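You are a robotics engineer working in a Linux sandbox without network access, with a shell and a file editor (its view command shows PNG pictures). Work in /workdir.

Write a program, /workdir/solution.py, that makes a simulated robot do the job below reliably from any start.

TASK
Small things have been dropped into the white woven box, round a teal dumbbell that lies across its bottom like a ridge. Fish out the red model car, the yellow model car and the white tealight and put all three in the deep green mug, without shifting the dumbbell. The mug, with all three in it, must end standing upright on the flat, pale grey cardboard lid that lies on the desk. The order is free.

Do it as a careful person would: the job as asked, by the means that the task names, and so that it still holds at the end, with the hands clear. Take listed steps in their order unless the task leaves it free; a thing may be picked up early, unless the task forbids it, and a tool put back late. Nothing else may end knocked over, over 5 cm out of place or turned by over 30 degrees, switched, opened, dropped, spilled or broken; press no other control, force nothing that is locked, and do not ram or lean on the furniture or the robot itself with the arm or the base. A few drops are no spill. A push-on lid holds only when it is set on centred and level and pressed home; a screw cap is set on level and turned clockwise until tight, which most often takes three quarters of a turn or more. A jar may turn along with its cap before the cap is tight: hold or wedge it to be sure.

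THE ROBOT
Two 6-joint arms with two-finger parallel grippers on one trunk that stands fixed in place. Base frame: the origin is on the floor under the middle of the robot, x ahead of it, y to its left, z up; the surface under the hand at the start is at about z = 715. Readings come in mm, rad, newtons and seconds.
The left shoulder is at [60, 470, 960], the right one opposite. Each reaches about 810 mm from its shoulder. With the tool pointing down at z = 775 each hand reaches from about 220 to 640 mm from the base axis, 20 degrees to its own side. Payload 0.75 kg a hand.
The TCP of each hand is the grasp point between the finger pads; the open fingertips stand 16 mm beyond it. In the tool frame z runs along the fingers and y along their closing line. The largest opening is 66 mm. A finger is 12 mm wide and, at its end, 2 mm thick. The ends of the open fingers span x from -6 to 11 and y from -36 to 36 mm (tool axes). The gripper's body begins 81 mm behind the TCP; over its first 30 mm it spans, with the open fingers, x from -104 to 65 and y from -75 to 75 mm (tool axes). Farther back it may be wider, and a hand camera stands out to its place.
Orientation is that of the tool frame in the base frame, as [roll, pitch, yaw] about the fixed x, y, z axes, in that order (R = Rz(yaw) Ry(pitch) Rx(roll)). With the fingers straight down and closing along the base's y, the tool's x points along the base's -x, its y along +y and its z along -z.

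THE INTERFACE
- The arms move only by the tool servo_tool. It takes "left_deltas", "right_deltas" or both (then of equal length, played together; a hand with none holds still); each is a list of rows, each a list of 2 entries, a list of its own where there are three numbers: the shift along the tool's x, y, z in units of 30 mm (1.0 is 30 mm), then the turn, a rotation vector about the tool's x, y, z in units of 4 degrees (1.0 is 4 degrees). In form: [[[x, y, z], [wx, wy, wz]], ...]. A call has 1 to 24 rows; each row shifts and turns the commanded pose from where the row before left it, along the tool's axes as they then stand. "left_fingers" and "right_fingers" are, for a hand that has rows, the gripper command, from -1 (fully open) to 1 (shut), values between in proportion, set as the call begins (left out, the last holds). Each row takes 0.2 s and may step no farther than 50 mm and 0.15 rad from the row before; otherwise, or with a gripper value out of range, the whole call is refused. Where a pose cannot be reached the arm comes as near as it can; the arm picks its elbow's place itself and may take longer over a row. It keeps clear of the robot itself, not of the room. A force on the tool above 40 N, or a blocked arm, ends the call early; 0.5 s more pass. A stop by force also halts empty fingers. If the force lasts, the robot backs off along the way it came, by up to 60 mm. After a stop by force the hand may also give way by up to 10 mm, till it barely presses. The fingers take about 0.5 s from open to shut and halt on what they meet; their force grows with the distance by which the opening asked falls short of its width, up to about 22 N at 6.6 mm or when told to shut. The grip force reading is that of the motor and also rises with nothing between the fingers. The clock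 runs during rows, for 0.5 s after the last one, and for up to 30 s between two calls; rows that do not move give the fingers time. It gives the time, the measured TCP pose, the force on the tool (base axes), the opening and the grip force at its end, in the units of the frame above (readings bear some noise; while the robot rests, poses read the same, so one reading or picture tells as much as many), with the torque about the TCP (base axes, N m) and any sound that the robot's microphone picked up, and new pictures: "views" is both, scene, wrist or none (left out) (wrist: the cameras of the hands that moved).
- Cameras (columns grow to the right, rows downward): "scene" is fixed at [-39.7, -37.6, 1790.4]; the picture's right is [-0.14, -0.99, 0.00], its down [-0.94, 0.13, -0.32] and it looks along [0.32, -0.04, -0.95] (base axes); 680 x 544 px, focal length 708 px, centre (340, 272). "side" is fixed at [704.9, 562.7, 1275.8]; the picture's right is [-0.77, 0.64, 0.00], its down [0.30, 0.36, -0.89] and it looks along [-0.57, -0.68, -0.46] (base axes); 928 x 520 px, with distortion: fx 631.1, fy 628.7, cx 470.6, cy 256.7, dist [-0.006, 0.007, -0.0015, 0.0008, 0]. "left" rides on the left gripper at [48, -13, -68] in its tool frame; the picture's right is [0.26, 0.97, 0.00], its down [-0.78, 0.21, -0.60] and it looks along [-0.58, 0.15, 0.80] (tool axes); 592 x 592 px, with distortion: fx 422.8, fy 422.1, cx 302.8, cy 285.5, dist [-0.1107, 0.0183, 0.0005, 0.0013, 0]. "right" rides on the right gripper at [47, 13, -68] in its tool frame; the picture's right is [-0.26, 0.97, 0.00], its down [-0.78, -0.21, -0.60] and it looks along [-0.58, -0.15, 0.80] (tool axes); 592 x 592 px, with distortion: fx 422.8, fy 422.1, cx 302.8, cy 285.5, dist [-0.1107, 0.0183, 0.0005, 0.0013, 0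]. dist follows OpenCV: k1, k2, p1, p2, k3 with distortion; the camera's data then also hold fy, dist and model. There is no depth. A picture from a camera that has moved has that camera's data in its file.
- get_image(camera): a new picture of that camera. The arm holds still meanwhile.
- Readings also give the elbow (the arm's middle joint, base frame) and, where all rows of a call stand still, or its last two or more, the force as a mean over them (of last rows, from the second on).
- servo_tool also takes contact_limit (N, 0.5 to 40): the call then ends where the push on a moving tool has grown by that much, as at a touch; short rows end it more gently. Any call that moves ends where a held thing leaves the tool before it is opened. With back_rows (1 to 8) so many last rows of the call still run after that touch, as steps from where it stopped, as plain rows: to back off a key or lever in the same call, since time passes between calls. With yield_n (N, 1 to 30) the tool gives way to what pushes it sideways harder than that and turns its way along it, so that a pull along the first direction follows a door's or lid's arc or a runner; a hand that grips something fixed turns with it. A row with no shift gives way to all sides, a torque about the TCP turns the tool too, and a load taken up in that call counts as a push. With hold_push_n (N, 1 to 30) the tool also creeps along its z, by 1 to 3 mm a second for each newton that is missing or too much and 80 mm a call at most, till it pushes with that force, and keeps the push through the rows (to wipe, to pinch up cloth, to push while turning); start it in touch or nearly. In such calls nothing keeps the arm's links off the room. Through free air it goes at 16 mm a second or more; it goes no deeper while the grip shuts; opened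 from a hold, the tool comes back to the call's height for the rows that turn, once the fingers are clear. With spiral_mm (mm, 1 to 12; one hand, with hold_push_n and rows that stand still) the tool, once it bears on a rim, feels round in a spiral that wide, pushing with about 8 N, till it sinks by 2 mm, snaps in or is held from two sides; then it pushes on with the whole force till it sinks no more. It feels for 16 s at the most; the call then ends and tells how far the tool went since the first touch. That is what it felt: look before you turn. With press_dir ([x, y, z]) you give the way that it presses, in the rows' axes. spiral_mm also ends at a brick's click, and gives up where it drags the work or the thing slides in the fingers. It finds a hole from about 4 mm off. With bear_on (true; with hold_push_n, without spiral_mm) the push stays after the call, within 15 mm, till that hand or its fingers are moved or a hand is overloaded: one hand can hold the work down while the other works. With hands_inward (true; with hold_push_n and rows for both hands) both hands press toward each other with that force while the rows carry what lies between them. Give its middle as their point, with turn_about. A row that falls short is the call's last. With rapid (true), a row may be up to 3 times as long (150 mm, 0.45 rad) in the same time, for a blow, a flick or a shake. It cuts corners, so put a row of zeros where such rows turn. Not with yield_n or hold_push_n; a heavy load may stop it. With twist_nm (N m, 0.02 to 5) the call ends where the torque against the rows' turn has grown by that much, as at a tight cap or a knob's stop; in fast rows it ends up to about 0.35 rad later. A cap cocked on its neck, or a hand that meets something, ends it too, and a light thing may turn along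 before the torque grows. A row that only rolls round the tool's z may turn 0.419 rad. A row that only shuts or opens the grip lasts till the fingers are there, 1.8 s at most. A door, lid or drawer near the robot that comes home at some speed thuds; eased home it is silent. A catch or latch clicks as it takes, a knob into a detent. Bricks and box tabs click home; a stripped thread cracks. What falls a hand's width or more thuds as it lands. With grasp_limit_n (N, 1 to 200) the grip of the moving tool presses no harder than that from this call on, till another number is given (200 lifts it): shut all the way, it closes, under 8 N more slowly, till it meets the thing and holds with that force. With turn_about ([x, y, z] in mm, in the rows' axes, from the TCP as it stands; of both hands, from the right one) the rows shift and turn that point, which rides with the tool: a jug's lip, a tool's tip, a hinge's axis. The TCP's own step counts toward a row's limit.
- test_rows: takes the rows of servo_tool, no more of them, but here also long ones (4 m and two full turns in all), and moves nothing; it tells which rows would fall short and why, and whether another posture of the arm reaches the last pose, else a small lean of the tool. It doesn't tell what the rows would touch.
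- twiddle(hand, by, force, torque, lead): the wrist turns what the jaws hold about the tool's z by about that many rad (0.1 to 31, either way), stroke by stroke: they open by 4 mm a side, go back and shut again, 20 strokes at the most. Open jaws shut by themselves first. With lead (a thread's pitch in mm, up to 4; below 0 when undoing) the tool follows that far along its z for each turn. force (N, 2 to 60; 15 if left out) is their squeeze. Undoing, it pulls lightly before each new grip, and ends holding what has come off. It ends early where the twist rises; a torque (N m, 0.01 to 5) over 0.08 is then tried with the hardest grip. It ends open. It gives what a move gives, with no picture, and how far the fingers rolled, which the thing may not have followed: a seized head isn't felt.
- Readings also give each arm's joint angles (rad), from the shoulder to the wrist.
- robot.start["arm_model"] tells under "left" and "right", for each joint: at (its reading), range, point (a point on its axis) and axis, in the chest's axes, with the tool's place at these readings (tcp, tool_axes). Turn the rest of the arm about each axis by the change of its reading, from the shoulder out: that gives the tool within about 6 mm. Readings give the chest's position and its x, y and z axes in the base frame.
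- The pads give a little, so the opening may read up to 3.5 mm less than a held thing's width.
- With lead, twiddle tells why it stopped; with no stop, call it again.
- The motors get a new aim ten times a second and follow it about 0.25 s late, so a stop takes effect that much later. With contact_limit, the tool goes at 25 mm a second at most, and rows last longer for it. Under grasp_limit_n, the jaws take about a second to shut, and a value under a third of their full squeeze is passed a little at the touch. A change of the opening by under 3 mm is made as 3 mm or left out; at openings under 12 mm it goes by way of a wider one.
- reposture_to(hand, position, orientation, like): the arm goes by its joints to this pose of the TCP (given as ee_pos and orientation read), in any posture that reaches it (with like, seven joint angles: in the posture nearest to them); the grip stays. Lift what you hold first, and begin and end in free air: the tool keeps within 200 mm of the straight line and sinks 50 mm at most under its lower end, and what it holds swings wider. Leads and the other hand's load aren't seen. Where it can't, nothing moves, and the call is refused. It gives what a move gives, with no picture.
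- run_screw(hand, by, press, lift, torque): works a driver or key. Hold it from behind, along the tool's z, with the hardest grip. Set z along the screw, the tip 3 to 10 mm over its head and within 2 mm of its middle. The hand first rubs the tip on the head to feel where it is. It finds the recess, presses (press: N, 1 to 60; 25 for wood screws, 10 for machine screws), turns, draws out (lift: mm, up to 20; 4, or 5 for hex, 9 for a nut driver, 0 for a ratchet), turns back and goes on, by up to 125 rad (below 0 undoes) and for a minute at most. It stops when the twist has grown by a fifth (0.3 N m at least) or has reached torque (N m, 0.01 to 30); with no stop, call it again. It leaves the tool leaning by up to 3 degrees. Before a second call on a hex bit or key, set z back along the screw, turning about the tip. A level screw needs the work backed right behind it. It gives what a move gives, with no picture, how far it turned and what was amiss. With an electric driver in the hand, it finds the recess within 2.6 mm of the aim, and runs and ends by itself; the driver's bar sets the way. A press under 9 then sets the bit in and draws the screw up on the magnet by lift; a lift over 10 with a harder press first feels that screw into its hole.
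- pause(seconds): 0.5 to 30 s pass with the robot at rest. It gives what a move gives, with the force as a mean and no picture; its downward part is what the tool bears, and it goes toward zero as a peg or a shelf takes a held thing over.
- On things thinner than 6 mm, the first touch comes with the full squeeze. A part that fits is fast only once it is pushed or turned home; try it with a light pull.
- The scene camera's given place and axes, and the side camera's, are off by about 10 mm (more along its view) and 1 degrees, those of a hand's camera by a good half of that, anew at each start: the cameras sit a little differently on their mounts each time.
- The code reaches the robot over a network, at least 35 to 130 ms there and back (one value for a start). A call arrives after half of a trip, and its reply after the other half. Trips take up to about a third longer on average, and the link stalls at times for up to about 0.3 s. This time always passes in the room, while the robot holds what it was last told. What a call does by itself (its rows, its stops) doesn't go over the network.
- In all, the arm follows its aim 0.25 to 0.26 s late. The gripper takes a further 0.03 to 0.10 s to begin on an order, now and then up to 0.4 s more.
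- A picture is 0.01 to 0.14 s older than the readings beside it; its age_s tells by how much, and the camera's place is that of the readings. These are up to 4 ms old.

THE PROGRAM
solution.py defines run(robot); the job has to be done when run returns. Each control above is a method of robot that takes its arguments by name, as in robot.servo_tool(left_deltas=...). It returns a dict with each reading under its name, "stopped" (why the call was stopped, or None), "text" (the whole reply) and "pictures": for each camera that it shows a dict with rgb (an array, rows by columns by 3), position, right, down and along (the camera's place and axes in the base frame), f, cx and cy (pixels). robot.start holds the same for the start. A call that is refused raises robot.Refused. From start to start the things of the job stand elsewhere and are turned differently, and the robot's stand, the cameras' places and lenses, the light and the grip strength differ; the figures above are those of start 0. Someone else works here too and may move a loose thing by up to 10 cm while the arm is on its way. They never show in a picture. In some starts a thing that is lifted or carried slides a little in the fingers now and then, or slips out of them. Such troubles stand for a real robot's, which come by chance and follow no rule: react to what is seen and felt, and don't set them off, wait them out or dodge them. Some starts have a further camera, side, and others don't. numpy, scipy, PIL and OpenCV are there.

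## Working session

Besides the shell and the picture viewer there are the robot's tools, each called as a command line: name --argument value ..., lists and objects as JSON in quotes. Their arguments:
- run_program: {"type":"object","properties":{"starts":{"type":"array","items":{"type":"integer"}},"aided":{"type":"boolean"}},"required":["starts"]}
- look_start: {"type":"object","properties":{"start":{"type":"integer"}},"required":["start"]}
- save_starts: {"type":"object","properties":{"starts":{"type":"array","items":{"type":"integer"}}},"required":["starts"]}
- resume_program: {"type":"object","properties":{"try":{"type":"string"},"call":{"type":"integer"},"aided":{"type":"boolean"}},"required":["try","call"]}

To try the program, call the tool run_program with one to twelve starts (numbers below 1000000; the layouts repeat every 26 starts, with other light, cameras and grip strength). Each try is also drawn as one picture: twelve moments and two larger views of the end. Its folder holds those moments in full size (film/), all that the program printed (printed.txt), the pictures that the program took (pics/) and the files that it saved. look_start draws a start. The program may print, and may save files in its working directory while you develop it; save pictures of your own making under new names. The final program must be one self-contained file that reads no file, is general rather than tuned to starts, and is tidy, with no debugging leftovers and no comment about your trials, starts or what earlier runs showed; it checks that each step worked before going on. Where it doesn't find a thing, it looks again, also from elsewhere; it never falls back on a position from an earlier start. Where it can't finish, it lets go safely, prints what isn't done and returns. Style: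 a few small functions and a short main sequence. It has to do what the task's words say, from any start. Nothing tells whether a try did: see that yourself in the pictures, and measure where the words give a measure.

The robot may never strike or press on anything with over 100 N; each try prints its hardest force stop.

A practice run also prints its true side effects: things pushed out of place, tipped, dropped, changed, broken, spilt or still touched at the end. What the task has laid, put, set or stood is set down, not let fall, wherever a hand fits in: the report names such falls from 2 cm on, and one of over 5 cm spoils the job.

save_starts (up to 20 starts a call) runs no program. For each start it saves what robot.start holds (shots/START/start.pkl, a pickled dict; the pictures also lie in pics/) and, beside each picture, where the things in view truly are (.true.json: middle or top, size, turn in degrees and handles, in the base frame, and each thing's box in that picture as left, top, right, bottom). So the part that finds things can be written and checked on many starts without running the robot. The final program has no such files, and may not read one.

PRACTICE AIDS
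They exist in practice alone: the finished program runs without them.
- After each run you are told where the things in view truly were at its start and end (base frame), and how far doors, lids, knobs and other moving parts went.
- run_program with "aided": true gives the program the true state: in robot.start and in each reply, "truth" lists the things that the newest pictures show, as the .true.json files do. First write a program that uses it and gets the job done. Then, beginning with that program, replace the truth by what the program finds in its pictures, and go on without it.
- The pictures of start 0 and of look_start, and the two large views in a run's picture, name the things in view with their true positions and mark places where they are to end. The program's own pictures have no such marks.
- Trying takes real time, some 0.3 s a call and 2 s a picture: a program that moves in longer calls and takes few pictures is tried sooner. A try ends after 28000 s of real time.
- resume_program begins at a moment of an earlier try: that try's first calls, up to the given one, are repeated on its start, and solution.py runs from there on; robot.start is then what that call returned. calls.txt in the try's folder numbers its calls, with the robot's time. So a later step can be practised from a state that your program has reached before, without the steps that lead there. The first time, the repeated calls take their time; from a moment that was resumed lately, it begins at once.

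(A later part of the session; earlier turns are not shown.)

```bash
cd /workdir && ls && wc -l src/* && cat build.sh && cat src/55_outline.py
```

```text
ba.py
build.sh
dev.py
dev_collect.py
dev_tail.py
geo.py
lib0.py
mont.py
pics
rep.py
runs
shots
solution.py
src
start0
tmp
tr.sh
truth.py
  110 src/10_head.py
   89 src/15_shapes.py
  177 src/20_arm.py
  105 src/30_view.py
   88 src/40_calib.py
  103 src/50_find.py
  193 src/55_outline.py
  215 src/60_plan.py
  335 src/70_job.py
 1415 total
#!/bin/bash
cd /workdir; cat src/[0-9]*.py > solution.py
if [ "$1" = dev ]; then cat dev_tail.py >> solution.py; fi
python -c "import solution" && wc -l solution.py


# ---------------------------------------------------------------- finding pale things by their edges

def edge_loop(loop, face):
    """A level loop of edges: their middles, their directions, and the normals of the two faces that meet there."""
    along = np.roll(loop, -1, 0) - loop
    middle, along = loop + along / 2, unit(along)
    return np.stack([middle, along, np.cross(along, UP), np.broadcast_to(face * UP, loop.shape)])


def flank(radius, z):
    """Likewise the upright edges between the facets of a round wall, which count double."""
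    facets = ring(1, 0, 16)
    middle = (facets + np.roll(facets, 1, 0)) * radius / 1.96 + z * UP
    return np.stack([middle, np.broadcast_to(2 * UP, middle.shape), facets, np.roll(facets, 1, 0)])


OUTLINES = {
    "tealight": np.concatenate([edge_loop(ring(18.6, 7.5), 1), edge_loop(ring(18.6, -7.5), -1)]
                               + [flank(19, z) for z in (-4.5, 0, 4.5)], 1),
    "mug": np.concatenate([edge_loop(ring(39, -1.5), 1), edge_loop(ring(36.5, 0), 1), edge_loop(ring(34, -1.5), 1)], 1),
    "lid": np.concatenate([edge_loop(rectangle(86, 101, 0), 1), edge_loop(rectangle(86, 101, -13), -1)], 1),
}


def outline_fit(view, name, poses, blur):
    """For each pose and each edge of the thing: how much of it the view shows, and how well the picture follows it."""
    middle, along, side, face = OUTLINES[name]
    rounded, scale = (side * face).sum(1) > 0.5, view.scale(at(poses))
    field = cv2.GaussianBlur(view.edges, (0, 0), max(0.5, blur * np.median(scale)))
    pixels = view.project(place(poses, middle))
    du, dv = np.moveaxis(view.project(place(poses, middle + along)) - pixels, -1, 0)
    eye = np.einsum("nji,nj->ni", poses[:, :3, :3], at(view.pose) - at(poses))
    first, second = (eye @ normal.T > (middle * normal).sum(1) for normal in (side, face))
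    shown = np.where(rounded, first ^ second, first | second) & view.sample(view.clear, pixels)
    cos, sin = np.moveaxis(view.sample(field, pixels), -1, 0)
    fit = (cos * (dv * dv - du * du) - sin * 2 * du * dv) / (du * du + dv * dv + 1e-9)
    if name == "tealight":                      # its faces are blank and it has no colour
        inner, outer = (view.project(place(poses, middle * (part, part, 1))) for part in (0.55, 0.85))
        facing = eye @ (face.T * ~rounded) > 0.5 * norm(eye)[:, None]
        fit -= 0.7 * view.sample(norm(field), inner) * facing + view.sample(view.coloured, outer)
    return shown * np.hypot(du, dv) / scale[:, None], fit


def outline_score(views, room, name, poses, blur):
    """How well the edges in the views follow the thing's outline at each pose: from about 0 by chance up to 1."""
    total, count = np.zeros(len(poses)), np.zeros(len(poses))
    for view in views:
        k = np.flatnonzero((abs(view.project(at(poses)) / view.rgb.shape[1::-1] - 0.5) < 0.6).all(1))
        if name == "tealight":
            k = k[view.shows(room, at(poses[k]) + 9 * UP)]
        if len(k):
            weight, fit = outline_fit(view, name, poses[k], blur)
            total[k] += (weight * fit).sum(1)
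            count[k] += weight.sum(1)
    return total / (count + 8 * len(views))


def find_outline(views, room, name, poses, step, turns=(0, 0, 0), z_share=0.5):
    """Starts from poses that lie a step apart, and so many degrees about their own axes, and closes in on the best.
    Returns it with its score."""
    moves = np.unique(grid(*[(-1, 0, 1)] * 6) * (step, step, step * z_share, *turns), axis=0)
    for keep in (60, 20, 6, 3, 1, 1):
        score = in_parts(partial(outline_score, views, room, name, blur=0.4 * step), poses, 4000)
        best = poses[np.argsort(-score)[:keep], None]
        step, moves = step * 0.55, moves * 0.55
        poses = (shift(moves[:, :3]) @ best @ spin(moves[:, 3:])).reshape(-1, 4, 4)
    return best[0, 0], score.max()


def spread_round(spot, radius, step):
    """Places on the desk round a spot."""
    offsets = np.arange(-radius, radius + 0.1, step)
    points = vec(*spot[:2]) + grid(offsets, offsets, (0,))
    return points[(norm((points - spot)[:, :2]) <= radius) & (points[:, 0] > 190) & (points[:, 0] < 680)]


def tealight_rests(views, room, points, tilts=(0,), yaws=(0,)):
    """Its poses when it rests on those of the points that enough of the views show, tilted and turned like this."""
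    points = points[gap(room, points + 12 * UP) > 9]
    points = points[sum(view.shows(room, points + 17 * UP) for view in views) >= min(3, len(views))]
    tilt, yaw = grid(tilts, yaws).T
    rests = shift(vec(z=headings(tilt) @ (8.5, 19))) @ turn("z", yaw) @ turn("x", tilt)
    return (shift(points)[:, None] @ rests).reshape(-1, 4, 4)


def find_tealight(views, room, name, spot, radius):
    """Looks for it lying flat on the ground; if it isn't plainly there, also standing on its edge, leaning on a
    thing and lying on one."""
    rests, floor = partial(tealight_rests, views, room), spread_round(spot, radius, 3)
    floor = floor + vec(z=ground(room, floor))
    flat = rests(floor)
    if not len(flat):
        return None
    pose, score = find_outline(views, room, name, flat, 3)
    if score < 0.42:
        beside = floor[gap(room, floor + 15 * UP, BULKY + CARS) < 22]
        raised = (beside[:, None] + vec(z=np.arange(10, 76, 4))).reshape(-1, 3)
        raised = raised[abs(gap(room, raised, ("dumbbell",) + CARS) + 2) < 4]
        odd = [rests(floor, [90], range(0, 180, 20)), rests(beside, (25, 45, 65), range(0, 360, 30)),
               rests(raised), rests(raised, [25], range(0, 360, 60))]
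        other, rival = find_outline(views, room, name, np.concatenate(odd), 3, (15, 15, 0), 1)
        pose, score = (other, rival - 0.06) if rival - 0.06 > score else (pose, score)
    return pose if score > 0.3 else None


def find_mug(views, room, name, spot, radius):
    """Its pose is the middle of the rim, with x toward the handle."""
    points = spread_round(spot, radius, 3)
    pose, score = find_outline(views, room, name, shift(points + vec(z=ground(room, points) + 95)), 3)
    poses = pose @ turn("z", np.arange(0, 360, 4))
    handles = place(poses, vec((48, 56, 64, 69, 70), 0, (-17, -17, -22, -32, -45)))
    green, shown = 0, 3
    for view in views:
        visible = view.shows({**room, name: pose @ turn("z", 180)}, handles)
        green = green + (view.sample(view.mask(name), view.project(handles)) & visible).sum(1)
        shown = shown + visible.sum(1)
    if score > 0.4:
        return poses[np.argmax(sum(np.roll(green / shown, k) for k in (-1, 0, 1)))]


def find_lid(views, room, name, spot, radius):
    """Its pose is the middle of its top."""
    points = spread_round(spot, radius, 8) + (desk(room) + 13) * UP
    poses = shift(points[~in_box(room, points)])[:, None] @ turn("z", np.arange(0, 180, 6))
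    pose, score = find_outline(views, room, name, poses.reshape(-1, 4, 4), 8, (0, 0, 6), 0.2)
    if score > 0.35:
        return pose


FINDERS = {"red car": find_car, "yellow car": find_car, "tealight": find_tealight, "mug": find_mug, "lid": find_lid}


def recheck(view, room, name):
    """A closer measure of a thing from one view; None if it is no longer near where it was."""
    pose = room[name]
    if name in SOLIDS:
        seen = silhouettes([view], room, name, at(pose))
        found, score = fit_solid(seen, name, [pose], (8, 8, 1.5, 0.5, 0.5, 8)) if seen else (pose, 0)
        return found if score > 0.33 else None
    offsets = grid(*[np.arange(-40, 41, 2)] * 2, (0,))
    found, score = find_outline([view], room, name, shift(offsets[norm(offsets) < 13]) @ pose, 2)
    if name == "mug":                           # a match farther off must be clearly better
        far, rival = find_outline([view], room, name, shift(offsets) @ pose, 2)
        found, score = (far, rival) if rival > score + 0.15 else (found, score)
    return found if score > (0.4 if name == "mug" else 0.17) else None


def find_in_mug(views, room, name):
    """The pose of a thing that the views show in the mug, where the tealight lies flat and a car may lie any way."""
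    rim = at(room["mug"])
    if name == "tealight":
        found, score = find_outline(views, room, name, shift(spread_round(rim, 21, 3) + (rim[2] - 79) * UP), 3)
        return found if score > 0.25 else None
    area = max(in_mug(room, view.lift(np.argwhere(view.mask(name))[:, ::-1], rim[2])).sum() / view.scale(rim) ** 2
               for view in views)
    yaw, pitch, roll = grid(np.arange(0, 360, 30), (15, 40, 65, 90), (0, 90)).T
    postures = turn("z", yaw) @ turn("y", pitch) @ turn("x", roll)
    fits = [fit_solid(seen, name, shift(centre) @ postures, (10, 10, 25, 15, 15, 40))
            for centre in rim - vec(z=(-5, 15, 35, 55)) if (seen := silhouettes(views, room, name, centre, slack=35))]
    if fits and area > 60:
        return max(fits, key=lambda fit: fit[1])[0]


def squared(held):
    """The pose in the tool's axes that a thing takes as the fingers shut: midway between them and lying along them."""
    length, flat = held[:3, 0], np.array([1, 0, 1])
    return shift(at(held) * flat) @ spin(np.degrees(np.cross(length, length * flat))) @ shift(-at(held)) @ held


def in_hand(view, room, name, held):
    """A held car's pose in the tool's axes, now that it may have slid between the fingers."""
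    if name in SOLIDS:
        tool, region = view.pose @ inv(view.arm.mount), view.covered_by(place(held, SOLIDS[name] * (1.15, 1.4, 8)))
        seen = silhouettes([view], room, name, at(tool @ held), region)
        found, score = fit_solid(seen, name, [tool @ held], (12, 1, 6, 2, 4, 2), tool) if seen else (None, 0)
        if score > 0.4:
            return inv(tool) @ found
    return held


def rim_height(view):
    """How high the rim of the held mug lies over the grasp point. Its wall is between the fingers, and its lip is
    green outside and white inside, and darker than what lies behind it."""
    heights, across = np.arange(-14, 22), np.arange(34, 39, 0.5)
    axes = place(view.pose @ inv(view.arm.mount), grid(np.arange(8), np.concatenate([-across, across]), (0,)))
    rims, score = (axes + vec(z=heights[:, None]))[..., None, :], 0
    for image, radius, z in ((view.mask("mug"), 36.5, 0), (np.log(view.rgb.sum(2) + 60.0), 38.6, -1.5)):
        image = cv2.GaussianBlur(image.astype(np.float32), (0, 0), 2)
        outer, inner = (view.sample(image, view.project(rims + ring(radius + k, z, 90))) for k in (0.6, -0.6))
        score = score + np.clip(outer - inner, -1, 1).sum(2)
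    return heights[score.max(1).argmax()]
```

```bash
cd /workdir && cat src/70_job.py
```

```text
# ---------------------------------------------------------------- the steps of the job

DESK_SPOTS = grid((310, 530), (-450, -250, -50, 150, 350, 550), (DESK + 15,))
# turn of the hand, its lean outward and sideways, and the camera's distance
CALIBRATION_VIEWS = [(0, 10, 0, 400), (50, 0, 10, 300), (110, 5, 15, 330), (140, -10, 15, 270), (80, -20, -5, 380),
                     (20, -15, 20, 290), (-30, 5, -20, 330), (-60, 5, -5, 260), (-100, -15, -15, 380),
                     (-140, -15, -5, 290), (-80, -12, 10, 340)]


def nearer(arms, point):
    return arms[0] if point[1] > -170 else arms[1]


def look_at(arm, room, target, radius, count=2):
    views = []
    for _ in range(count):
        arm.travel(plan_look(arm, room, target, radius, views))
        views.append(arm.look())
    return views


def look_round(arm, target):
    """Views of the target with the joints in many different postures."""
    outward, mirror = turn("z", bearing(target - arm.shoulder)), np.sign(arm.shoulder[1])
    for yaw, out, side, distance in CALIBRATION_VIEWS:
        pose = aimed(arm, target, outward @ downward(yaw * mirror, out, side * mirror), distance)
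        poses = shift(-np.arange(0, 300, 15)[:, None] * outward[:3, 0]) @ pose
        if (arm.spare(poses) > 0).any() and arm.travel(poses[np.argmax(arm.spare(poses) > 0)]):
            yield arm.look()


def glimpse_dumbbell(robot, arms, room):
    for arm in arms:
        arm.grip(66)
        arm.park()
    scene = View(robot.get_image(camera="scene")["pictures"]["scene"])
    spots = sorted(DESK_SPOTS, key=lambda spot: abs(spot[1]))
    for views in itertools.chain([[scene]], (look_at(nearer(arms, spot), room, spot, 180, 1) for spot in spots)):
        for spot in colour_spots(views, "dumbbell", DESK + 50, (45, 140)):
            return spot
    raise Failed("the dumbbell was not found")


def survey(robot, arms, room):
    """Calibrates both arms on the box and its surroundings, and finds the things of the job."""
    spot, views = glimpse_dumbbell(robot, arms, room), []
    for attempt in range(2):
        views += look_round(arms[1], spot + (70, -150, 40 * attempt))
        views += look_round(arms[0], spot + (0, 0, 40 * attempt - 25))
        points, sound = calibrate(arms, views)
        if sound:
            break
    else:
        raise Failed("the hand cameras could not be calibrated")
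    own = [view for view in views if view.arm is arms[0]]
    spot = min(colour_spots(own, "dumbbell", DESK + 45, (80, 130)) or [spot], key=lambda other: norm(other - spot))
    starts = shift(vec(*spot[:2], DESK + 41)) @ turn("z", np.arange(0, 180, 15))
    room["dumbbell"], _ = fit_solid(silhouettes(own, room, "dumbbell", spot), "dumbbell", starts, (40, 40, 5, 1, 1, 30))
    room["box"] = find_box(room["dumbbell"], points)
    found = {name: FINDERS[name](own, room, name, at(room["box"]), 175) for name in LOOSE}
    found["mug"] = find_mug(views[::2], room, "mug", vec(400, -100), 330)
    room.update({name: pose for name, pose in found.items() if pose is not None})
    if "mug" not in room:
        locate(arms, room, "mug")


def search(arms, room, name, spots):
    """Looks for a thing round one spot after the other, and closer where it shows. True once it is found."""
    for spot in spots:
        arm = arms[1] if name not in LOOSE and spot[1] < 50 else nearer(arms, spot)
        count = 4 if name in LOOSE else 2
        views = look_at(arm, room, spot, 50 if in_box(room, spot) else 120, count)
        pose = FINDERS[name](views, room, name, spot, 170)
        if pose is not None and norm((at(pose) - spot)[:2]) > 60:
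            views = look_at(arm, room, at(pose), 120 if name == "lid" else 35, count)
            pose = FINDERS[name](views, room, name, at(pose), 30)
        if pose is not None:
            room[name] = pose
            return views


def locate(arms, room, name, spot=None):
    """Looks for a thing at the spot or where it was last, then in the box, then all over the desk.
    Returns the views that show it. The job can't go on without the mug or the lid."""
    last = room.pop(name, None)
    first = [spot] if spot is not None else [at(last)] if last is not None else []
    inside = place(room["box"], np.concatenate([grid((0,), (-80, 80), (20,)), grid((-60, 60), (-90, 90), (20,))]))
    outside = sorted(DESK_SPOTS, key=lambda other: norm(other - (first + [vec(350, -350)])[0]))
    views = search(arms, room, name, [*first, *inside, *outside] if name in LOOSE else first + outside)
    if not views and name not in LOOSE:
        raise Failed(f"the {name} was not found")
    return views


def relocate(arms, room, name, spot=None):
    """Finds a thing anew, and with it its neighbours, which may have been pushed."""
    views = locate(arms, room, name, spot)
    for other in [other for other in LOOSE if views and other != name and other in room]:
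        if norm(at(room[other]) - at(room[name])) < 130 and not in_mug(room, at(room[other])):
            pose = FINDERS[other](views, room, other, at(room[other]), 100)
            room[other] = room[other] if pose is None else pose


def approach(arm, room, name, pose, opening):
    """Brings the fingers straight down to the pose, which a close look at the thing first sets right.
    Returns the pose as set right, or None if the thing has gone or the way is blocked."""
    arm.travel(lifted(pose))
    arm.grip(opening)
    if arm.reach(lifted(pose), within=4) and arm.reach(lookout(arm, pose, at(room[name])), 25, within=2):
        found = recheck(arm.look(), room, name)
        if found is not None and norm(at(found) - at(room[name])) < 10:
            pose, room[name] = shift((at(found) - at(room[name])) * (1, 1, 0)) @ pose, found
        elif opening > 0:                       # shut fingers may just be hiding it
            return None
        if arm.reach(shift(27 * UP) @ pose, 14) and arm.reach(shift(6 * UP) @ pose, 10):
            return pose if arm.move(shift(-2 * UP) @ pose, 4) else None


def easiest(planner, arms, room, name):
    """The best plan of either arm, as (cost, arm, plan); the left arm is preferred."""
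    plans = [planner(arm, room, name) for arm in arms]
    k = int(plans[1][-1] + 6 < plans[0][-1])
    return plans[k][-1], arms[k], plans[k][:-1]


def rake(arms, room, name):
    """Draws a thing that the fingers can't get round into the open, and finds it anew."""
    cost, arm, (pose, way) = easiest(plan_rake, arms, room, name)
    if cost < 4 * AWKWARD:
        pose = approach(arm, room, name, pose, 0)
        if pose is not None:
            arm.drag(pose, way)
            room[name] = shift(way) @ room[name]
        arm.withdraw()
    relocate(arms, room, name)


def pick(arm, room, name, grasp, opening):
    """Takes the thing and lifts it clear. Returns its pose in the tool's axes, or None."""
    grasp = approach(arm, room, name, grasp, opening)
    if grasp is not None:
        arm.grip(0)
        held = squared(inv(arm.pose) @ room[name])
        if arm.holds and arm.reach(shift(30 * UP) @ grasp, 10, within=4) and arm.holds and arm.rise() and arm.holds:
            return held


def drop_in(arm, room, name, held):
    """Lowers the held thing into the mug and lets go. False if it is lost, or the mug is gone or out of reach."""
    opening, held = max(arm.opening + 8, 37), in_hand(arm.look(), room, name, held)
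    for _ in range(4):
        release, cost = plan_release(arm, room, name, held, opening)
        before = release @ shift(vec(z=-65))
        if not (cost < AWKWARD and arm.holds and arm.travel(lifted(before)) and arm.reach(before, 25, within=3)):
            break
        planned, (held, mug) = held, look_past(arm, room, name, held)
        if mug is None:
            break
        off = (at(mug) - at(room["mug"])) * (1, 1, 0)
        if norm(off) > 8 or norm(at(held) - at(planned)) > 6:
            shift_mug(room, off)
            continue
        release = shift(0.7 * off) @ release
        if arm.reach(shift(40 * UP) @ release, 15) and arm.reach(shift(18 * UP) @ release, 10) and arm.holds:
            arm.reach(release, 6, within=3)
            mug = look_past(arm, room, name, held)[1]
            if mug is not None and norm((at(mug) - at(arm.pose @ held))[:2]) < 20:
                arm.grip(opening)
                return True
    return False


def look_past(arm, room, name, held):
    """The held thing's pose in the tool's axes, and the mug's pose as seen past it."""
    view = arm.look()
    held = in_hand(view, room, name, held)
    view.clear &= ~view.covered_by(place(held, HULLS[name]))
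    return held, recheck(view, room, "mug")


def shift_mug(room, way):
    """Notes that the mug has shifted with all that lies in it."""
    for name in [name for name in room if in_mug(room, at(room[name])) and name != "lid"]:
        room[name] = shift(way) @ room[name]


def locate_mug(arms, room):
    last = room["mug"]
    locate(arms, room, "mug")
    found, room["mug"] = room["mug"], last
    shift_mug(room, at(found) - at(last))
    room["mug"] = found


def lies_in_mug(arm, room, name):
    pose = find_in_mug(look_at(arm, room, at(room["mug"]) - 55 * UP, 15, 4), room, name)
    if pose is not None:
        room[name] = pose
    return pose is not None


def well_inside(room, name):
    return name in room and in_mug(room, at(room[name])) and room[name][2, 3] < room["mug"][2, 3] - 12


def stowed(arms, arm, room, name, spot, dropped=False):
    """Finds a thing anew, in the mug if the spot is near that. True if it is well inside."""
    if not (norm((spot - at(room["mug"]))[:2]) < 110 and lies_in_mug(arm, room, name)):
        if not dropped:
            relocate(arms, room, name, spot)
        elif not search(arms, room, name, [spot]):
            return True                         # it was let go in the mug and lies nowhere round it
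    return well_inside(room, name)


def fetch(arms, arm, room, name, grasp, opening):
    """One try at getting a thing into the mug. True if it is well inside."""
    held = pick(arm, room, name, grasp, opening)
    del room[name]
    dropped = held is not None and drop_in(arm, room, name, held)
    kept = held is not None and arm.holds
    below = vec(*at(grasp if kept else arm.pose)[:2], DESK + 20)
    arm.withdraw()
    if kept:
        bring_mug_near(arms, room)
    return stowed(arms, arm, room, name, below, dropped)


def bring_mug_near(arms, room):
    """Finds the mug anew, and stands it beside the box if the left hand can't reach over it."""
    goal, tried = at(room["box"]) + (-40, -235, 95), []
    for _ in range(3):
        locate_mug(arms, room)
        if norm((at(room["mug"]) - arms[0].shoulder)[:2]) < 700 or norm(at(room["mug"]) - goal) < 25:
            return
        carry_mug(arms[1], room, goal, tried)


def stow(arms, room, name):
    """Gets a thing into the mug. If it is hard to get, it is raked first; if it comes to lie high on the others,
    it is dropped in anew while the fingers can get at it. False if it isn't found or all tries fail."""
    if name not in room:
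        locate(arms, room, name)
    tried = []
    for _ in range(7):
        if name not in room:
            break
        cost, arm, (grasp, opening) = easiest(partial(plan_grasp, tried=tried), arms, room, name)
        if cost < AWKWARD and len(tried) < 3:
            tried.append(grasp)
            if fetch(arms, arm, room, name, grasp, opening):
                return True
        elif in_mug(room, at(room[name])):
            return True
        else:
            rake(arms, room, name)
            tried.clear()
    return False


def fill_mug(arms, room, todo):
    """Takes the things in their order; one that fails has a second turn after the others."""
    for name in todo * 2:
        if name in todo and stow(arms, room, name):
            todo.remove(name)


def carry_mug(arm, room, goal, tried):
    """Takes the mug by its wall and carries it low, in short legs, till the middle of its rim is over the goal or
    it has slid far down in the fingers; each further try puts up with a little more. Then stands it there."""
    pinch = plan_pinch(arm, room, goal, tried[-2:])
    tried.append(inv(room["mug"]) @ pinch)
    pinch = approach(arm, room, "mug", pinch, 28)
    if pinch is not None:
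        arm.grip(0)
        pinch, start, height, slid = arm.pose, at(room["mug"]), rim_height(arm.look()), 0
        for rim in np.linspace(start, goal, int(norm(goal - start) / 40) + 2):
            hand = shift(vec(*rim[:2], desk(room) + 130 + slid) - start) @ pinch
            if not (arm.holds and slid < 13 + len(tried) and arm.reach(hand, 12, within=3)):
                break
            slid = max(height - rim_height(arm.look()), 0)
        shift_mug(room, (at(arm.pose) - at(pinch)) * (1, 1, 0))
        if arm.holds:
            rim = vec(*at(room["mug"])[:2], desk(room) + 95 + 13 * on_lid(room))
            arm.settle(shift(rim + slid * UP - start) @ pinch)
        arm.grip(28)
    arm.withdraw()


def on_lid(room):
    return "lid" in room and "mug" in room and (abs(local(room["lid"], at(room["mug"]))[:2]) < (42, 57)).all()


def stand_on_lid(arms, room):
    tried = []
    while True:
        locate(arms, room, "lid")
        locate_mug(arms, room)
        if on_lid(room):
            return
        if len(tried) >= 12:
            raise Failed("the mug could not be stood on the lid")
        carry_mug(arms[1], room, vec(*at(room["lid"])[:2], DESK + 108), tried)


def strays(arms, room, done):
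    """The things that lay high in the mug before it was carried, and still aren't well inside."""
    high = [name for name in done if name in room and not well_inside(room, name)]
    return [name for name in high if not stowed(arms, arms[1], room, name, at(room["mug"]) * (1, 1, 0) + DESK * UP)]


def run(robot):
    arms = [Arm(robot, "left"), Arm(robot, "right")]
    arms[0].other, arms[1].other = arms[::-1]
    room, todo = {}, list(LOOSE)
    try:
        survey(robot, arms, room)
        for _ in range(2):
            fill_mug(arms, room, todo)
            stand_on_lid(arms, room)
            todo += strays(arms, room, [name for name in LOOSE if name not in todo])
            if not todo:
                break
    except (Failed, robot.Refused) as failure:
        print(f"Stopped: {failure}.")
        for arm in arms:
            arm.withdraw()
    for name in todo:
        print(f"Not done: the {name} isn't well inside the mug.")
    if not on_lid(room):
        print("Not done: the mug isn't on the lid.")
    for arm in arms:
        arm.park()
```

```bash
cd /workdir && cat src/10_head.py src/15_shapes.py src/30_view.py src/50_find.py
```

```text
"""Fish two model cars and a tealight out of the woven box into the mug, and stand the mug on the lid.

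Lengths are in mm and angles in degrees; a pose is a 4 x 4 matrix, and most helpers take batches of poses.
"""
import itertools
from functools import cached_property, partial

import cv2
import numpy as np
from scipy.optimize import least_squares
from scipy.spatial.transform import Rotation

DESK = 715.0                                    # rough height of the desk top
HOVER = 910.0                                   # from this height on, a hand and its load clear the box
UP = np.array([0.0, 0.0, 1.0])
CARS = ("red car", "yellow car")
LOOSE = ("tealight",) + CARS                    # the things to fetch, in this order


class Failed(Exception):
    """A step that could not be done."""


# ---------------------------------------------------------------- geometry

def vec(x=0.0, y=0.0, z=0.0):
    return np.stack(np.broadcast_arrays(x, y, z), -1).astype(float)


def grid(*axes):
    """All combinations of the values, one row each."""
    return np.stack(np.meshgrid(*axes, indexing="ij"), -1).reshape(-1, len(axes)).astype(float)


def norm(v):
    return np.linalg.norm(v, axis=-1)


def unit(v):
    return v / norm(v)[..., None]


def shift(v):
    v = np.asarray(v, float)
    T = np.tile(np.eye(4), v.shape[:-1] + (1, 1))
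    T[..., :3, 3] = v
    return T


def spin(v):
    """The turn by a rotation vector."""
    v = np.asarray(v, float)
    T = shift(0 * v)
    T[..., :3, :3] = Rotation.from_rotvec(v.reshape(-1, 3), degrees=True).as_matrix().reshape(v.shape + (3,))
    return T


def turn(axis, angle):
    return spin(vec(**{axis: angle}))


def at(T):
    return T[..., :3, 3]


def place(T, points):
    return points @ np.swapaxes(T[..., :3, :3], -1, -2) + at(T)[..., None, :]


def bearing(v):
    return np.degrees(np.arctan2(v[..., 1], v[..., 0]))


def angle(cosine):
    return np.degrees(np.arccos(np.clip(cosine, -1, 1)))


def slope(v):
    return 90 - angle(abs(v[..., 2]))


def headings(angles):
    return np.stack([np.cos(np.radians(angles)), np.sin(np.radians(angles))], -1)


def ring(radius, z=0.0, n=24):
    return vec(*radius * headings(np.arange(n) * 360 / n).T, z)


def rectangle(x, y, z, n=10):
    corners = vec((x, -x, -x, x, x), (y, y, -y, -y, y), z)
    return np.concatenate([np.linspace(a, b, n, endpoint=False) for a, b in zip(corners, corners[1:])])


def in_parts(function, rows, size):
    """Applies the function to a limited number of rows at a time, which saves memory."""
    return np.concatenate([function(part) for part in np.array_split(rows, len(rows) // size + 1)])


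def softened(errors, scale):
    """Errors whose squares grow only slowly beyond the scale, so that outliers count little."""
    return scale * np.sign(errors) * np.sqrt(np.log1p((errors / scale) ** 2))


def downward(yaw, lean_x=0.0, lean_y=0.0):
    """Fingers down, turned by yaw, then the top of the hand leant toward the base's x and y."""
    return spin(vec(-np.asarray(lean_y), lean_x)) @ turn("z", yaw) @ turn("y", 180)


inv = np.linalg.inv


# ---------------------------------------------------------------- shapes
# A room is a dict of the poses of the things found so far. Each shape gives the distance from points in its own axes.

def block(*spans):
    """Distance to a block, given as (coordinate, from, to) for each of its axes; negative inside."""
    out = [abs(value - (low + high) / 2) - (high - low) / 2 for value, low, high in spans]
    return np.sqrt(sum(np.maximum(o, 0) ** 2 for o in out)) + np.minimum(np.max(out, 0), 0)


def box_plan(x, y):
    """Distance outward from the inner face of the box's walls."""
    return block((x, -90, 90), (y, -120, 120)) - 20


def car_shape(x, y, z):
    """Body, cabin and wheels of a car that is either way up."""
    return np.min([block((x, -31, 31), (y, -14, 14), (z, -6, 6)), block((x, -19, 19), (y, -12, 12), (z, -16, 16)),
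                   block((abs(x), 13, 25), (y, -15.5, 15.5), (z, -10, 10))], 0)


def dumbbell_shape(x, y, z):
    hexagon = np.maximum(abs(z), 0.866 * abs(y) + 0.5 * abs(z))
    return np.minimum(block((abs(x), 51, 94), (hexagon, -33, 33)), block((x, -60, 60), (np.hypot(y, z), -16, 16)))


def mug_shape(x, y, z):
    return np.minimum(block((np.hypot(x, y), 34, 39), (z, -95, 0)), block((x, 39, 77), (y, -7, 7), (z, -80, -8)))


SHAPES = {
    "box": lambda x, y, z: block((box_plan(x, y), 0, 12), (z, 0, 135)),
    "dumbbell": dumbbell_shape,
    "mug": mug_shape,
    "red car": car_shape,
    "yellow car": car_shape,
    "tealight": lambda x, y, z: block((np.hypot(x, y), -19, 19), (z, -8.5, 8.5)),
}
BULKY = ("box", "dumbbell", "mug")


def local(T, points):
    return np.moveaxis((points - at(T)) @ T[:3, :3], -1, 0)


def gap(room, points, names=BULKY):
    """Distance from the points to the nearest of the named things, or to the plate that the robot stands on."""
    plate = block(*zip(np.moveaxis(points, -1, 0), (-300, -650, 780), (190, 650, 835)))
    return np.min([plate] + [SHAPES[name](*local(room[name], points)) for name in names if name in room], 0)


def wall_gap(room, points, within):
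    """Distance to the box, taken as solid beyond its walls for a hand within it, and else as solid all through."""
    x, y, z = local(room["box"], points)
    return block((box_plan(x, y), *((0, 999) if within else (-999, 12))), (z, -999, 135))


def in_box(room, points):
    return box_plan(*local(room["box"], points)[:2]) < 5


def in_mug(room, points):
    return norm((points - at(room["mug"]))[..., :2]) < 34


def desk(room):
    """The measured height of the desk top."""
    return room["box"][2, 3]


def ground(room, points):
    """Height of what lies under the points: the desk, the lid, or the bottom of the box or the mug."""
    height = desk(room) + 8.0 * in_box(room, points)
    if "lid" in room:
        x, y, _ = local(room["lid"], points)
        height = height + 13.0 * ((abs(x) < 86) & (abs(y) < 101))
    if "mug" in room:
        height = np.where(in_mug(room, points), room["mug"][2, 3] - 87, height)
    return height


FINGERTIP = np.array([2.7, 0.0, 16.5])          # the point midway between the fingers' ends, in the tool's axes


def finger(heights):
    """Points round the +y finger at these heights over its tip, in the tool's axes, with the gripper shut."""
    h, across, outer = grid(heights, (-1, 0, 1), (0, 1)).T
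    return FINGERTIP + vec(across * np.minimum(5.5 + 0.34 * h, 28), 0.04 * h + outer * np.minimum(2 + 0.42 * h, 24), -h)


# ---------------------------------------------------------------- pictures

COLOURS = {"red car": (-14, 13, 0.3), "yellow car": (34, 58, 0.4), "dumbbell": (155, 190, 0.28), "mug": (75, 145, 0.2)}


def camera_pose(picture):
    T = shift(picture["position"])
    T[:3, :3] = Rotation.from_matrix(np.array([picture[k] for k in ("right", "down", "along")]).T).as_matrix()
    return T


class View:
    """A picture without its lens distortion, and where it was taken from."""

    def __init__(self, picture, arm=None):
        f, distortion = picture["f"], np.array(picture.get("dist", np.zeros(5)))
        self.K = np.array([[f, 0, picture["cx"]], [0, picture.get("fy", f), picture["cy"]], [0, 0, 1]])
        self.rgb = cv2.undistort(np.ascontiguousarray(picture["rgb"]), self.K, distortion)
        self.pose, self.arm = camera_pose(picture), arm
        if arm:
            self.side, self.joints, self.opening = arm.side, arm.joints(arm.reading), arm.opening
            self.pose = arm.pose @ arm.mount

    def project(self, points):
        p = (points - at(self.pose)) @ (self.pose[:3, :3] @ self.K.T)
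        return p[..., :2] / np.maximum(p[..., 2:], 1.0)

    def scale(self, points):
        """Pixels to the mm at the points."""
        return self.K[0, 0] / np.maximum((points - at(self.pose)) @ self.pose[:3, 2], 20)

    def rays(self, pixels):
        """Unit directions of pixels in the camera's own axes."""
        return unit(vec(pixels[..., 0], pixels[..., 1], 1) @ inv(self.K).T)

    def lift(self, pixels, z):
        """The points at height z that the pixels show."""
        d = self.rays(np.asarray(pixels, float)) @ self.pose[:3, :3].T
        return at(self.pose) + d * (z - self.pose[2, 3]) / np.minimum(d[..., 2:], -1e-3)

    def sample(self, image, pixels):
        column, row = (np.clip(pixels[..., k] + 0.5, 0, image.shape[1 - k] - 1).astype(int) for k in (0, 1))
        return image[row, column]

    @cached_property
    def clear(self):
        """The part of the picture that is neither its border nor a finger."""
        image = np.zeros(self.rgb.shape[:2], bool)
        image[5:-5, 5:-5] = True
        for side in (-1, 1) if self.arm else ():
            image &= ~self.covered_by((finger((0, 50, 62)) + (0, self.opening / 2, 0)) * (1, side, 1))
        return image

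    def covered_by(self, corners):
        """The part of the picture that a solid covers, given in the tool's axes."""
        image = np.zeros(self.rgb.shape[:2], np.uint8)
        pixels = self.project(place(self.pose @ inv(self.arm.mount), corners))
        cv2.fillConvexPoly(image, cv2.convexHull(np.clip(pixels, -9000, 9000).astype(np.int32)), 1)
        return cv2.dilate(image, np.ones((5, 5))) > 0

    def shows(self, room, points, skip=None):
        """Whether the points are in the picture with nothing bulky in front of them."""
        return self.sample(self.clear, self.project(points)) & in_sight(room, points, at(self.pose), skip)

    @cached_property
    def hsv(self):
        """Hue, saturation and brightness, once the colour cast is taken out."""
        rgb = cv2.GaussianBlur(self.rgb.astype(np.float32), (0, 0), 0.7)
        dim = rgb.min(2)
        white = np.median(rgb[dim >= np.percentile(dim, 70)], 0)
        return np.moveaxis(cv2.cvtColor(rgb / white, cv2.COLOR_RGB2HSV), -1, 0)

    def mask(self, name):
        low, high, vivid = COLOURS[name]
        hue, saturation, value = self.hsv
        return ((hue - low) % 360 < high - low) & (saturation > vivid) & (saturation * value > 0.05)

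    @cached_property
    def coloured(self):
        return np.any([self.mask(name) for name in COLOURS if name != "mug"], 0)

    def patches(self, name):
        """The pixels of each patch that has a thing's colour, largest first."""
        mask = self.mask(name)
        labels = cv2.connectedComponents(cv2.dilate(mask.astype(np.uint8), np.ones((3, 3))))[1][mask]
        pixels, counts = np.argwhere(mask)[:, ::-1].astype(float), np.bincount(labels)
        return [pixels[labels == k] for k in np.argsort(-counts)[:30] if counts[k] > 15]

    @cached_property
    def edges(self):
        """The way across the edge at each pixel, as a doubled angle; of length 1 where it stands out of the grain."""
        image = cv2.GaussianBlur(np.log(self.rgb.astype(np.float32).sum(2) + 60), (0, 0), 0.8)
        slope = cv2.Scharr(image, -1, 1, 0) + 1j * cv2.Scharr(image, -1, 0, 1)
        field = slope ** 2 / (abs(slope) ** 2 + (3 * np.percentile(abs(slope[self.clear]), 30)) ** 2 + 0.01)
        return np.dstack([field.real, field.imag]) * self.clear[..., None]


def in_sight(room, points, eyes, skip=None):
    """Whether nothing bulky stands between the points and the eyes."""
    way = eyes - points
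    steps = np.arange(8.0, 200, 6).reshape((-1,) + (1,) * way.ndim)
    line = points + way * np.minimum(steps / norm(way)[..., None], 1)
    return gap(room, line, [name for name in BULKY if name != skip]).min(0) > 1.5


# ---------------------------------------------------------------- finding coloured things by their silhouettes

WAYS = headings(np.arange(0, 360, 15))
ROUNDING = 4.3                                  # a solid is the hull of its corners, grown by this much
CAR_BODY = grid((-26.3, 26.3), (-9.4, 9.4), (-0.5, 0.5))
SOLIDS = {"red car": CAR_BODY, "yellow car": CAR_BODY,
          "dumbbell": np.concatenate([place(turn("x", 90) @ turn("y", 90), ring(31.5, x, 6)) for x in (-88, 88)])}
CAR_RESTS = shift(vec(z=(10, 16, 15.5))) @ turn("x", (0, 0, 90))
CAR_LEANS = shift(vec(z=(22, 31, 22, 31, 18))) @ turn("y", (35, 80, 35, 80, 0)) @ turn("x", (0, 0, 90, 90, 45))


def silhouettes(views, room, name, centre, region=None, slack=12):
    """For each view of the thing's colour round a point, or in a region of the picture: how far it reaches each way,
    and whether it ends there in plain sight."""
    seen, size = [], norm(SOLIDS[name]).max()
    for view in views:
        middle, radius = view.project(centre), (size + slack) * view.scale(centre)
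        parts = [p for p in view.patches(name)
                 if np.median(norm(p - middle)) < 0.9 * radius and norm(p - middle).max() < 1.6 * radius
                 and (region is None or view.sample(region, p).mean() > 0.4)]
        if parts:
            pixels = np.concatenate([p for p in parts if len(p) > len(parts[0]) / 40])
            ends = pixels[(pixels @ WAYS.T).argmax(0)]
            beyond = place(view.pose, view.rays(ends + 3 * WAYS) * norm(centre - at(view.pose)))
            seen.append((view, (ends * WAYS).sum(1), view.shows(room, beyond, name)))
    return seen


def fit_solid(seen, name, starts, spread, axes=np.eye(4)):
    """The pose near one of the starts that fits the silhouettes best, and the share of their outlines that it fits.
    spread tells how far it may well be shifted along and turned about the axes."""
    def pose(x, start):
        pivot = shift(at(start) - at(axes)) @ axes
        return pivot @ shift(x[:3]) @ spin(x[3:]) @ inv(pivot) @ start

    def misses(T):
        corners, out = place(T, SOLIDS[name]), []
        for view, reach, free in seen:
            miss = (view.project(corners) @ WAYS.T + ROUNDING * view.scale(corners)[:, None]).max(0) - reach
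            out.append(np.where(free, miss, np.minimum(miss, 0)) / (1 + 0.5 * view.scale(at(T))))
        return np.concatenate(out)

    def errors(x, start, scale):
        return np.concatenate([softened(misses(pose(x, start)), scale), 2 * x / spread])

    fits = []
    for start in sorted(starts, key=lambda T: norm(errors(np.zeros(6), T, 4)))[:4]:
        fit = least_squares(errors, np.zeros(6), args=(start, 4), max_nfev=12)
        fit = least_squares(errors, fit.x, args=(start, 1), max_nfev=20)
        fits.append((fit.cost, pose(fit.x, start)))
    best = min(fits, key=lambda fit: fit[0])[1]
    free = np.concatenate([free for _, _, free in seen])
    return best, (abs(misses(best))[free] < 2).sum() / (free.sum() + 4)


def colour_spots(views, name, z, sizes):
    """The places at height z of the patches of a thing's colour with a radius within sizes; near ones count as one."""
    spots = []
    for view in views:
        patches = [view.lift(pixels, z) for pixels in view.patches(name)]
        for points in patches:
            centre = points.mean(0)
            if sizes[0] < norm(points - centre).max() < sizes[1] and 180 < centre[0] < 720 and abs(centre[1]) < 650:
                whole = np.concatenate([other for other in patches if norm(other - centre).max() < sizes[1]])
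                centre = (whole.min(0) + whole.max(0)) / 2
                if all(norm(centre - spot) > 15 for spot in spots):
                    spots.append(centre)
    return spots


def find_car(views, room, name, spot, radius):
    """Looks for it resting on any of its sides; a fit that has it leaning on something must be clearly better."""
    best, least = None, 0.5
    for centre in colour_spots(views, name, DESK + 22, (10, 65)):
        seen = silhouettes(views, room, name, centre) if norm((centre - spot)[:2]) < radius else []
        for rests, tilt, doubt in ((CAR_RESTS, 4, 0), (CAR_LEANS, 25, 0.2)):
            if len(seen) < 2 or least > 0.8:
                break
            starts = shift(vec(*centre[:2], ground(room, centre))) @ turn("z", np.arange(0, 360, 30))[:, None] @ rests
            pose, share = fit_solid(seen, name, starts.reshape(-1, 4, 4), (40, 40, tilt + 1, tilt, tilt, 40))
            share *= len(seen) / max(len(seen), sum(view.shows(room, at(pose) + 10 * UP) for view in views))
            if share - doubt > least:
                best, least = pose, share - doubt
    return best


def find_box(dumbbell, points):
    """Fits the walls to the matched points round the dumbbell. These are thinned, and far ones don't pull,
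    so that a richly patterned thing beside the box can't outweigh it."""
    points = points[(norm((points - at(dumbbell))[:, :2]) < 260) & (abs(points[:, 2] - DESK - 90) < 50)]
    points = points[np.unique(points[:, :2] // 6, axis=0, return_index=True)[1]]

    def pose(x):
        return shift(at(dumbbell) + (*x[:2], -42.5)) @ turn("z", bearing(dumbbell[:3, 0]) + x[2])

    def errors(x):
        miss = box_plan(*local(pose(x), points)[:2]) - 3
        return np.concatenate([miss / np.hypot(miss, 6), x / (3, 10, 1)])

    fits = [least_squares(errors, (0, start, 0)) for start in (-40, -20, 0, 20, 40)]
    return pose(min(fits, key=lambda fit: fit.cost).x)
```

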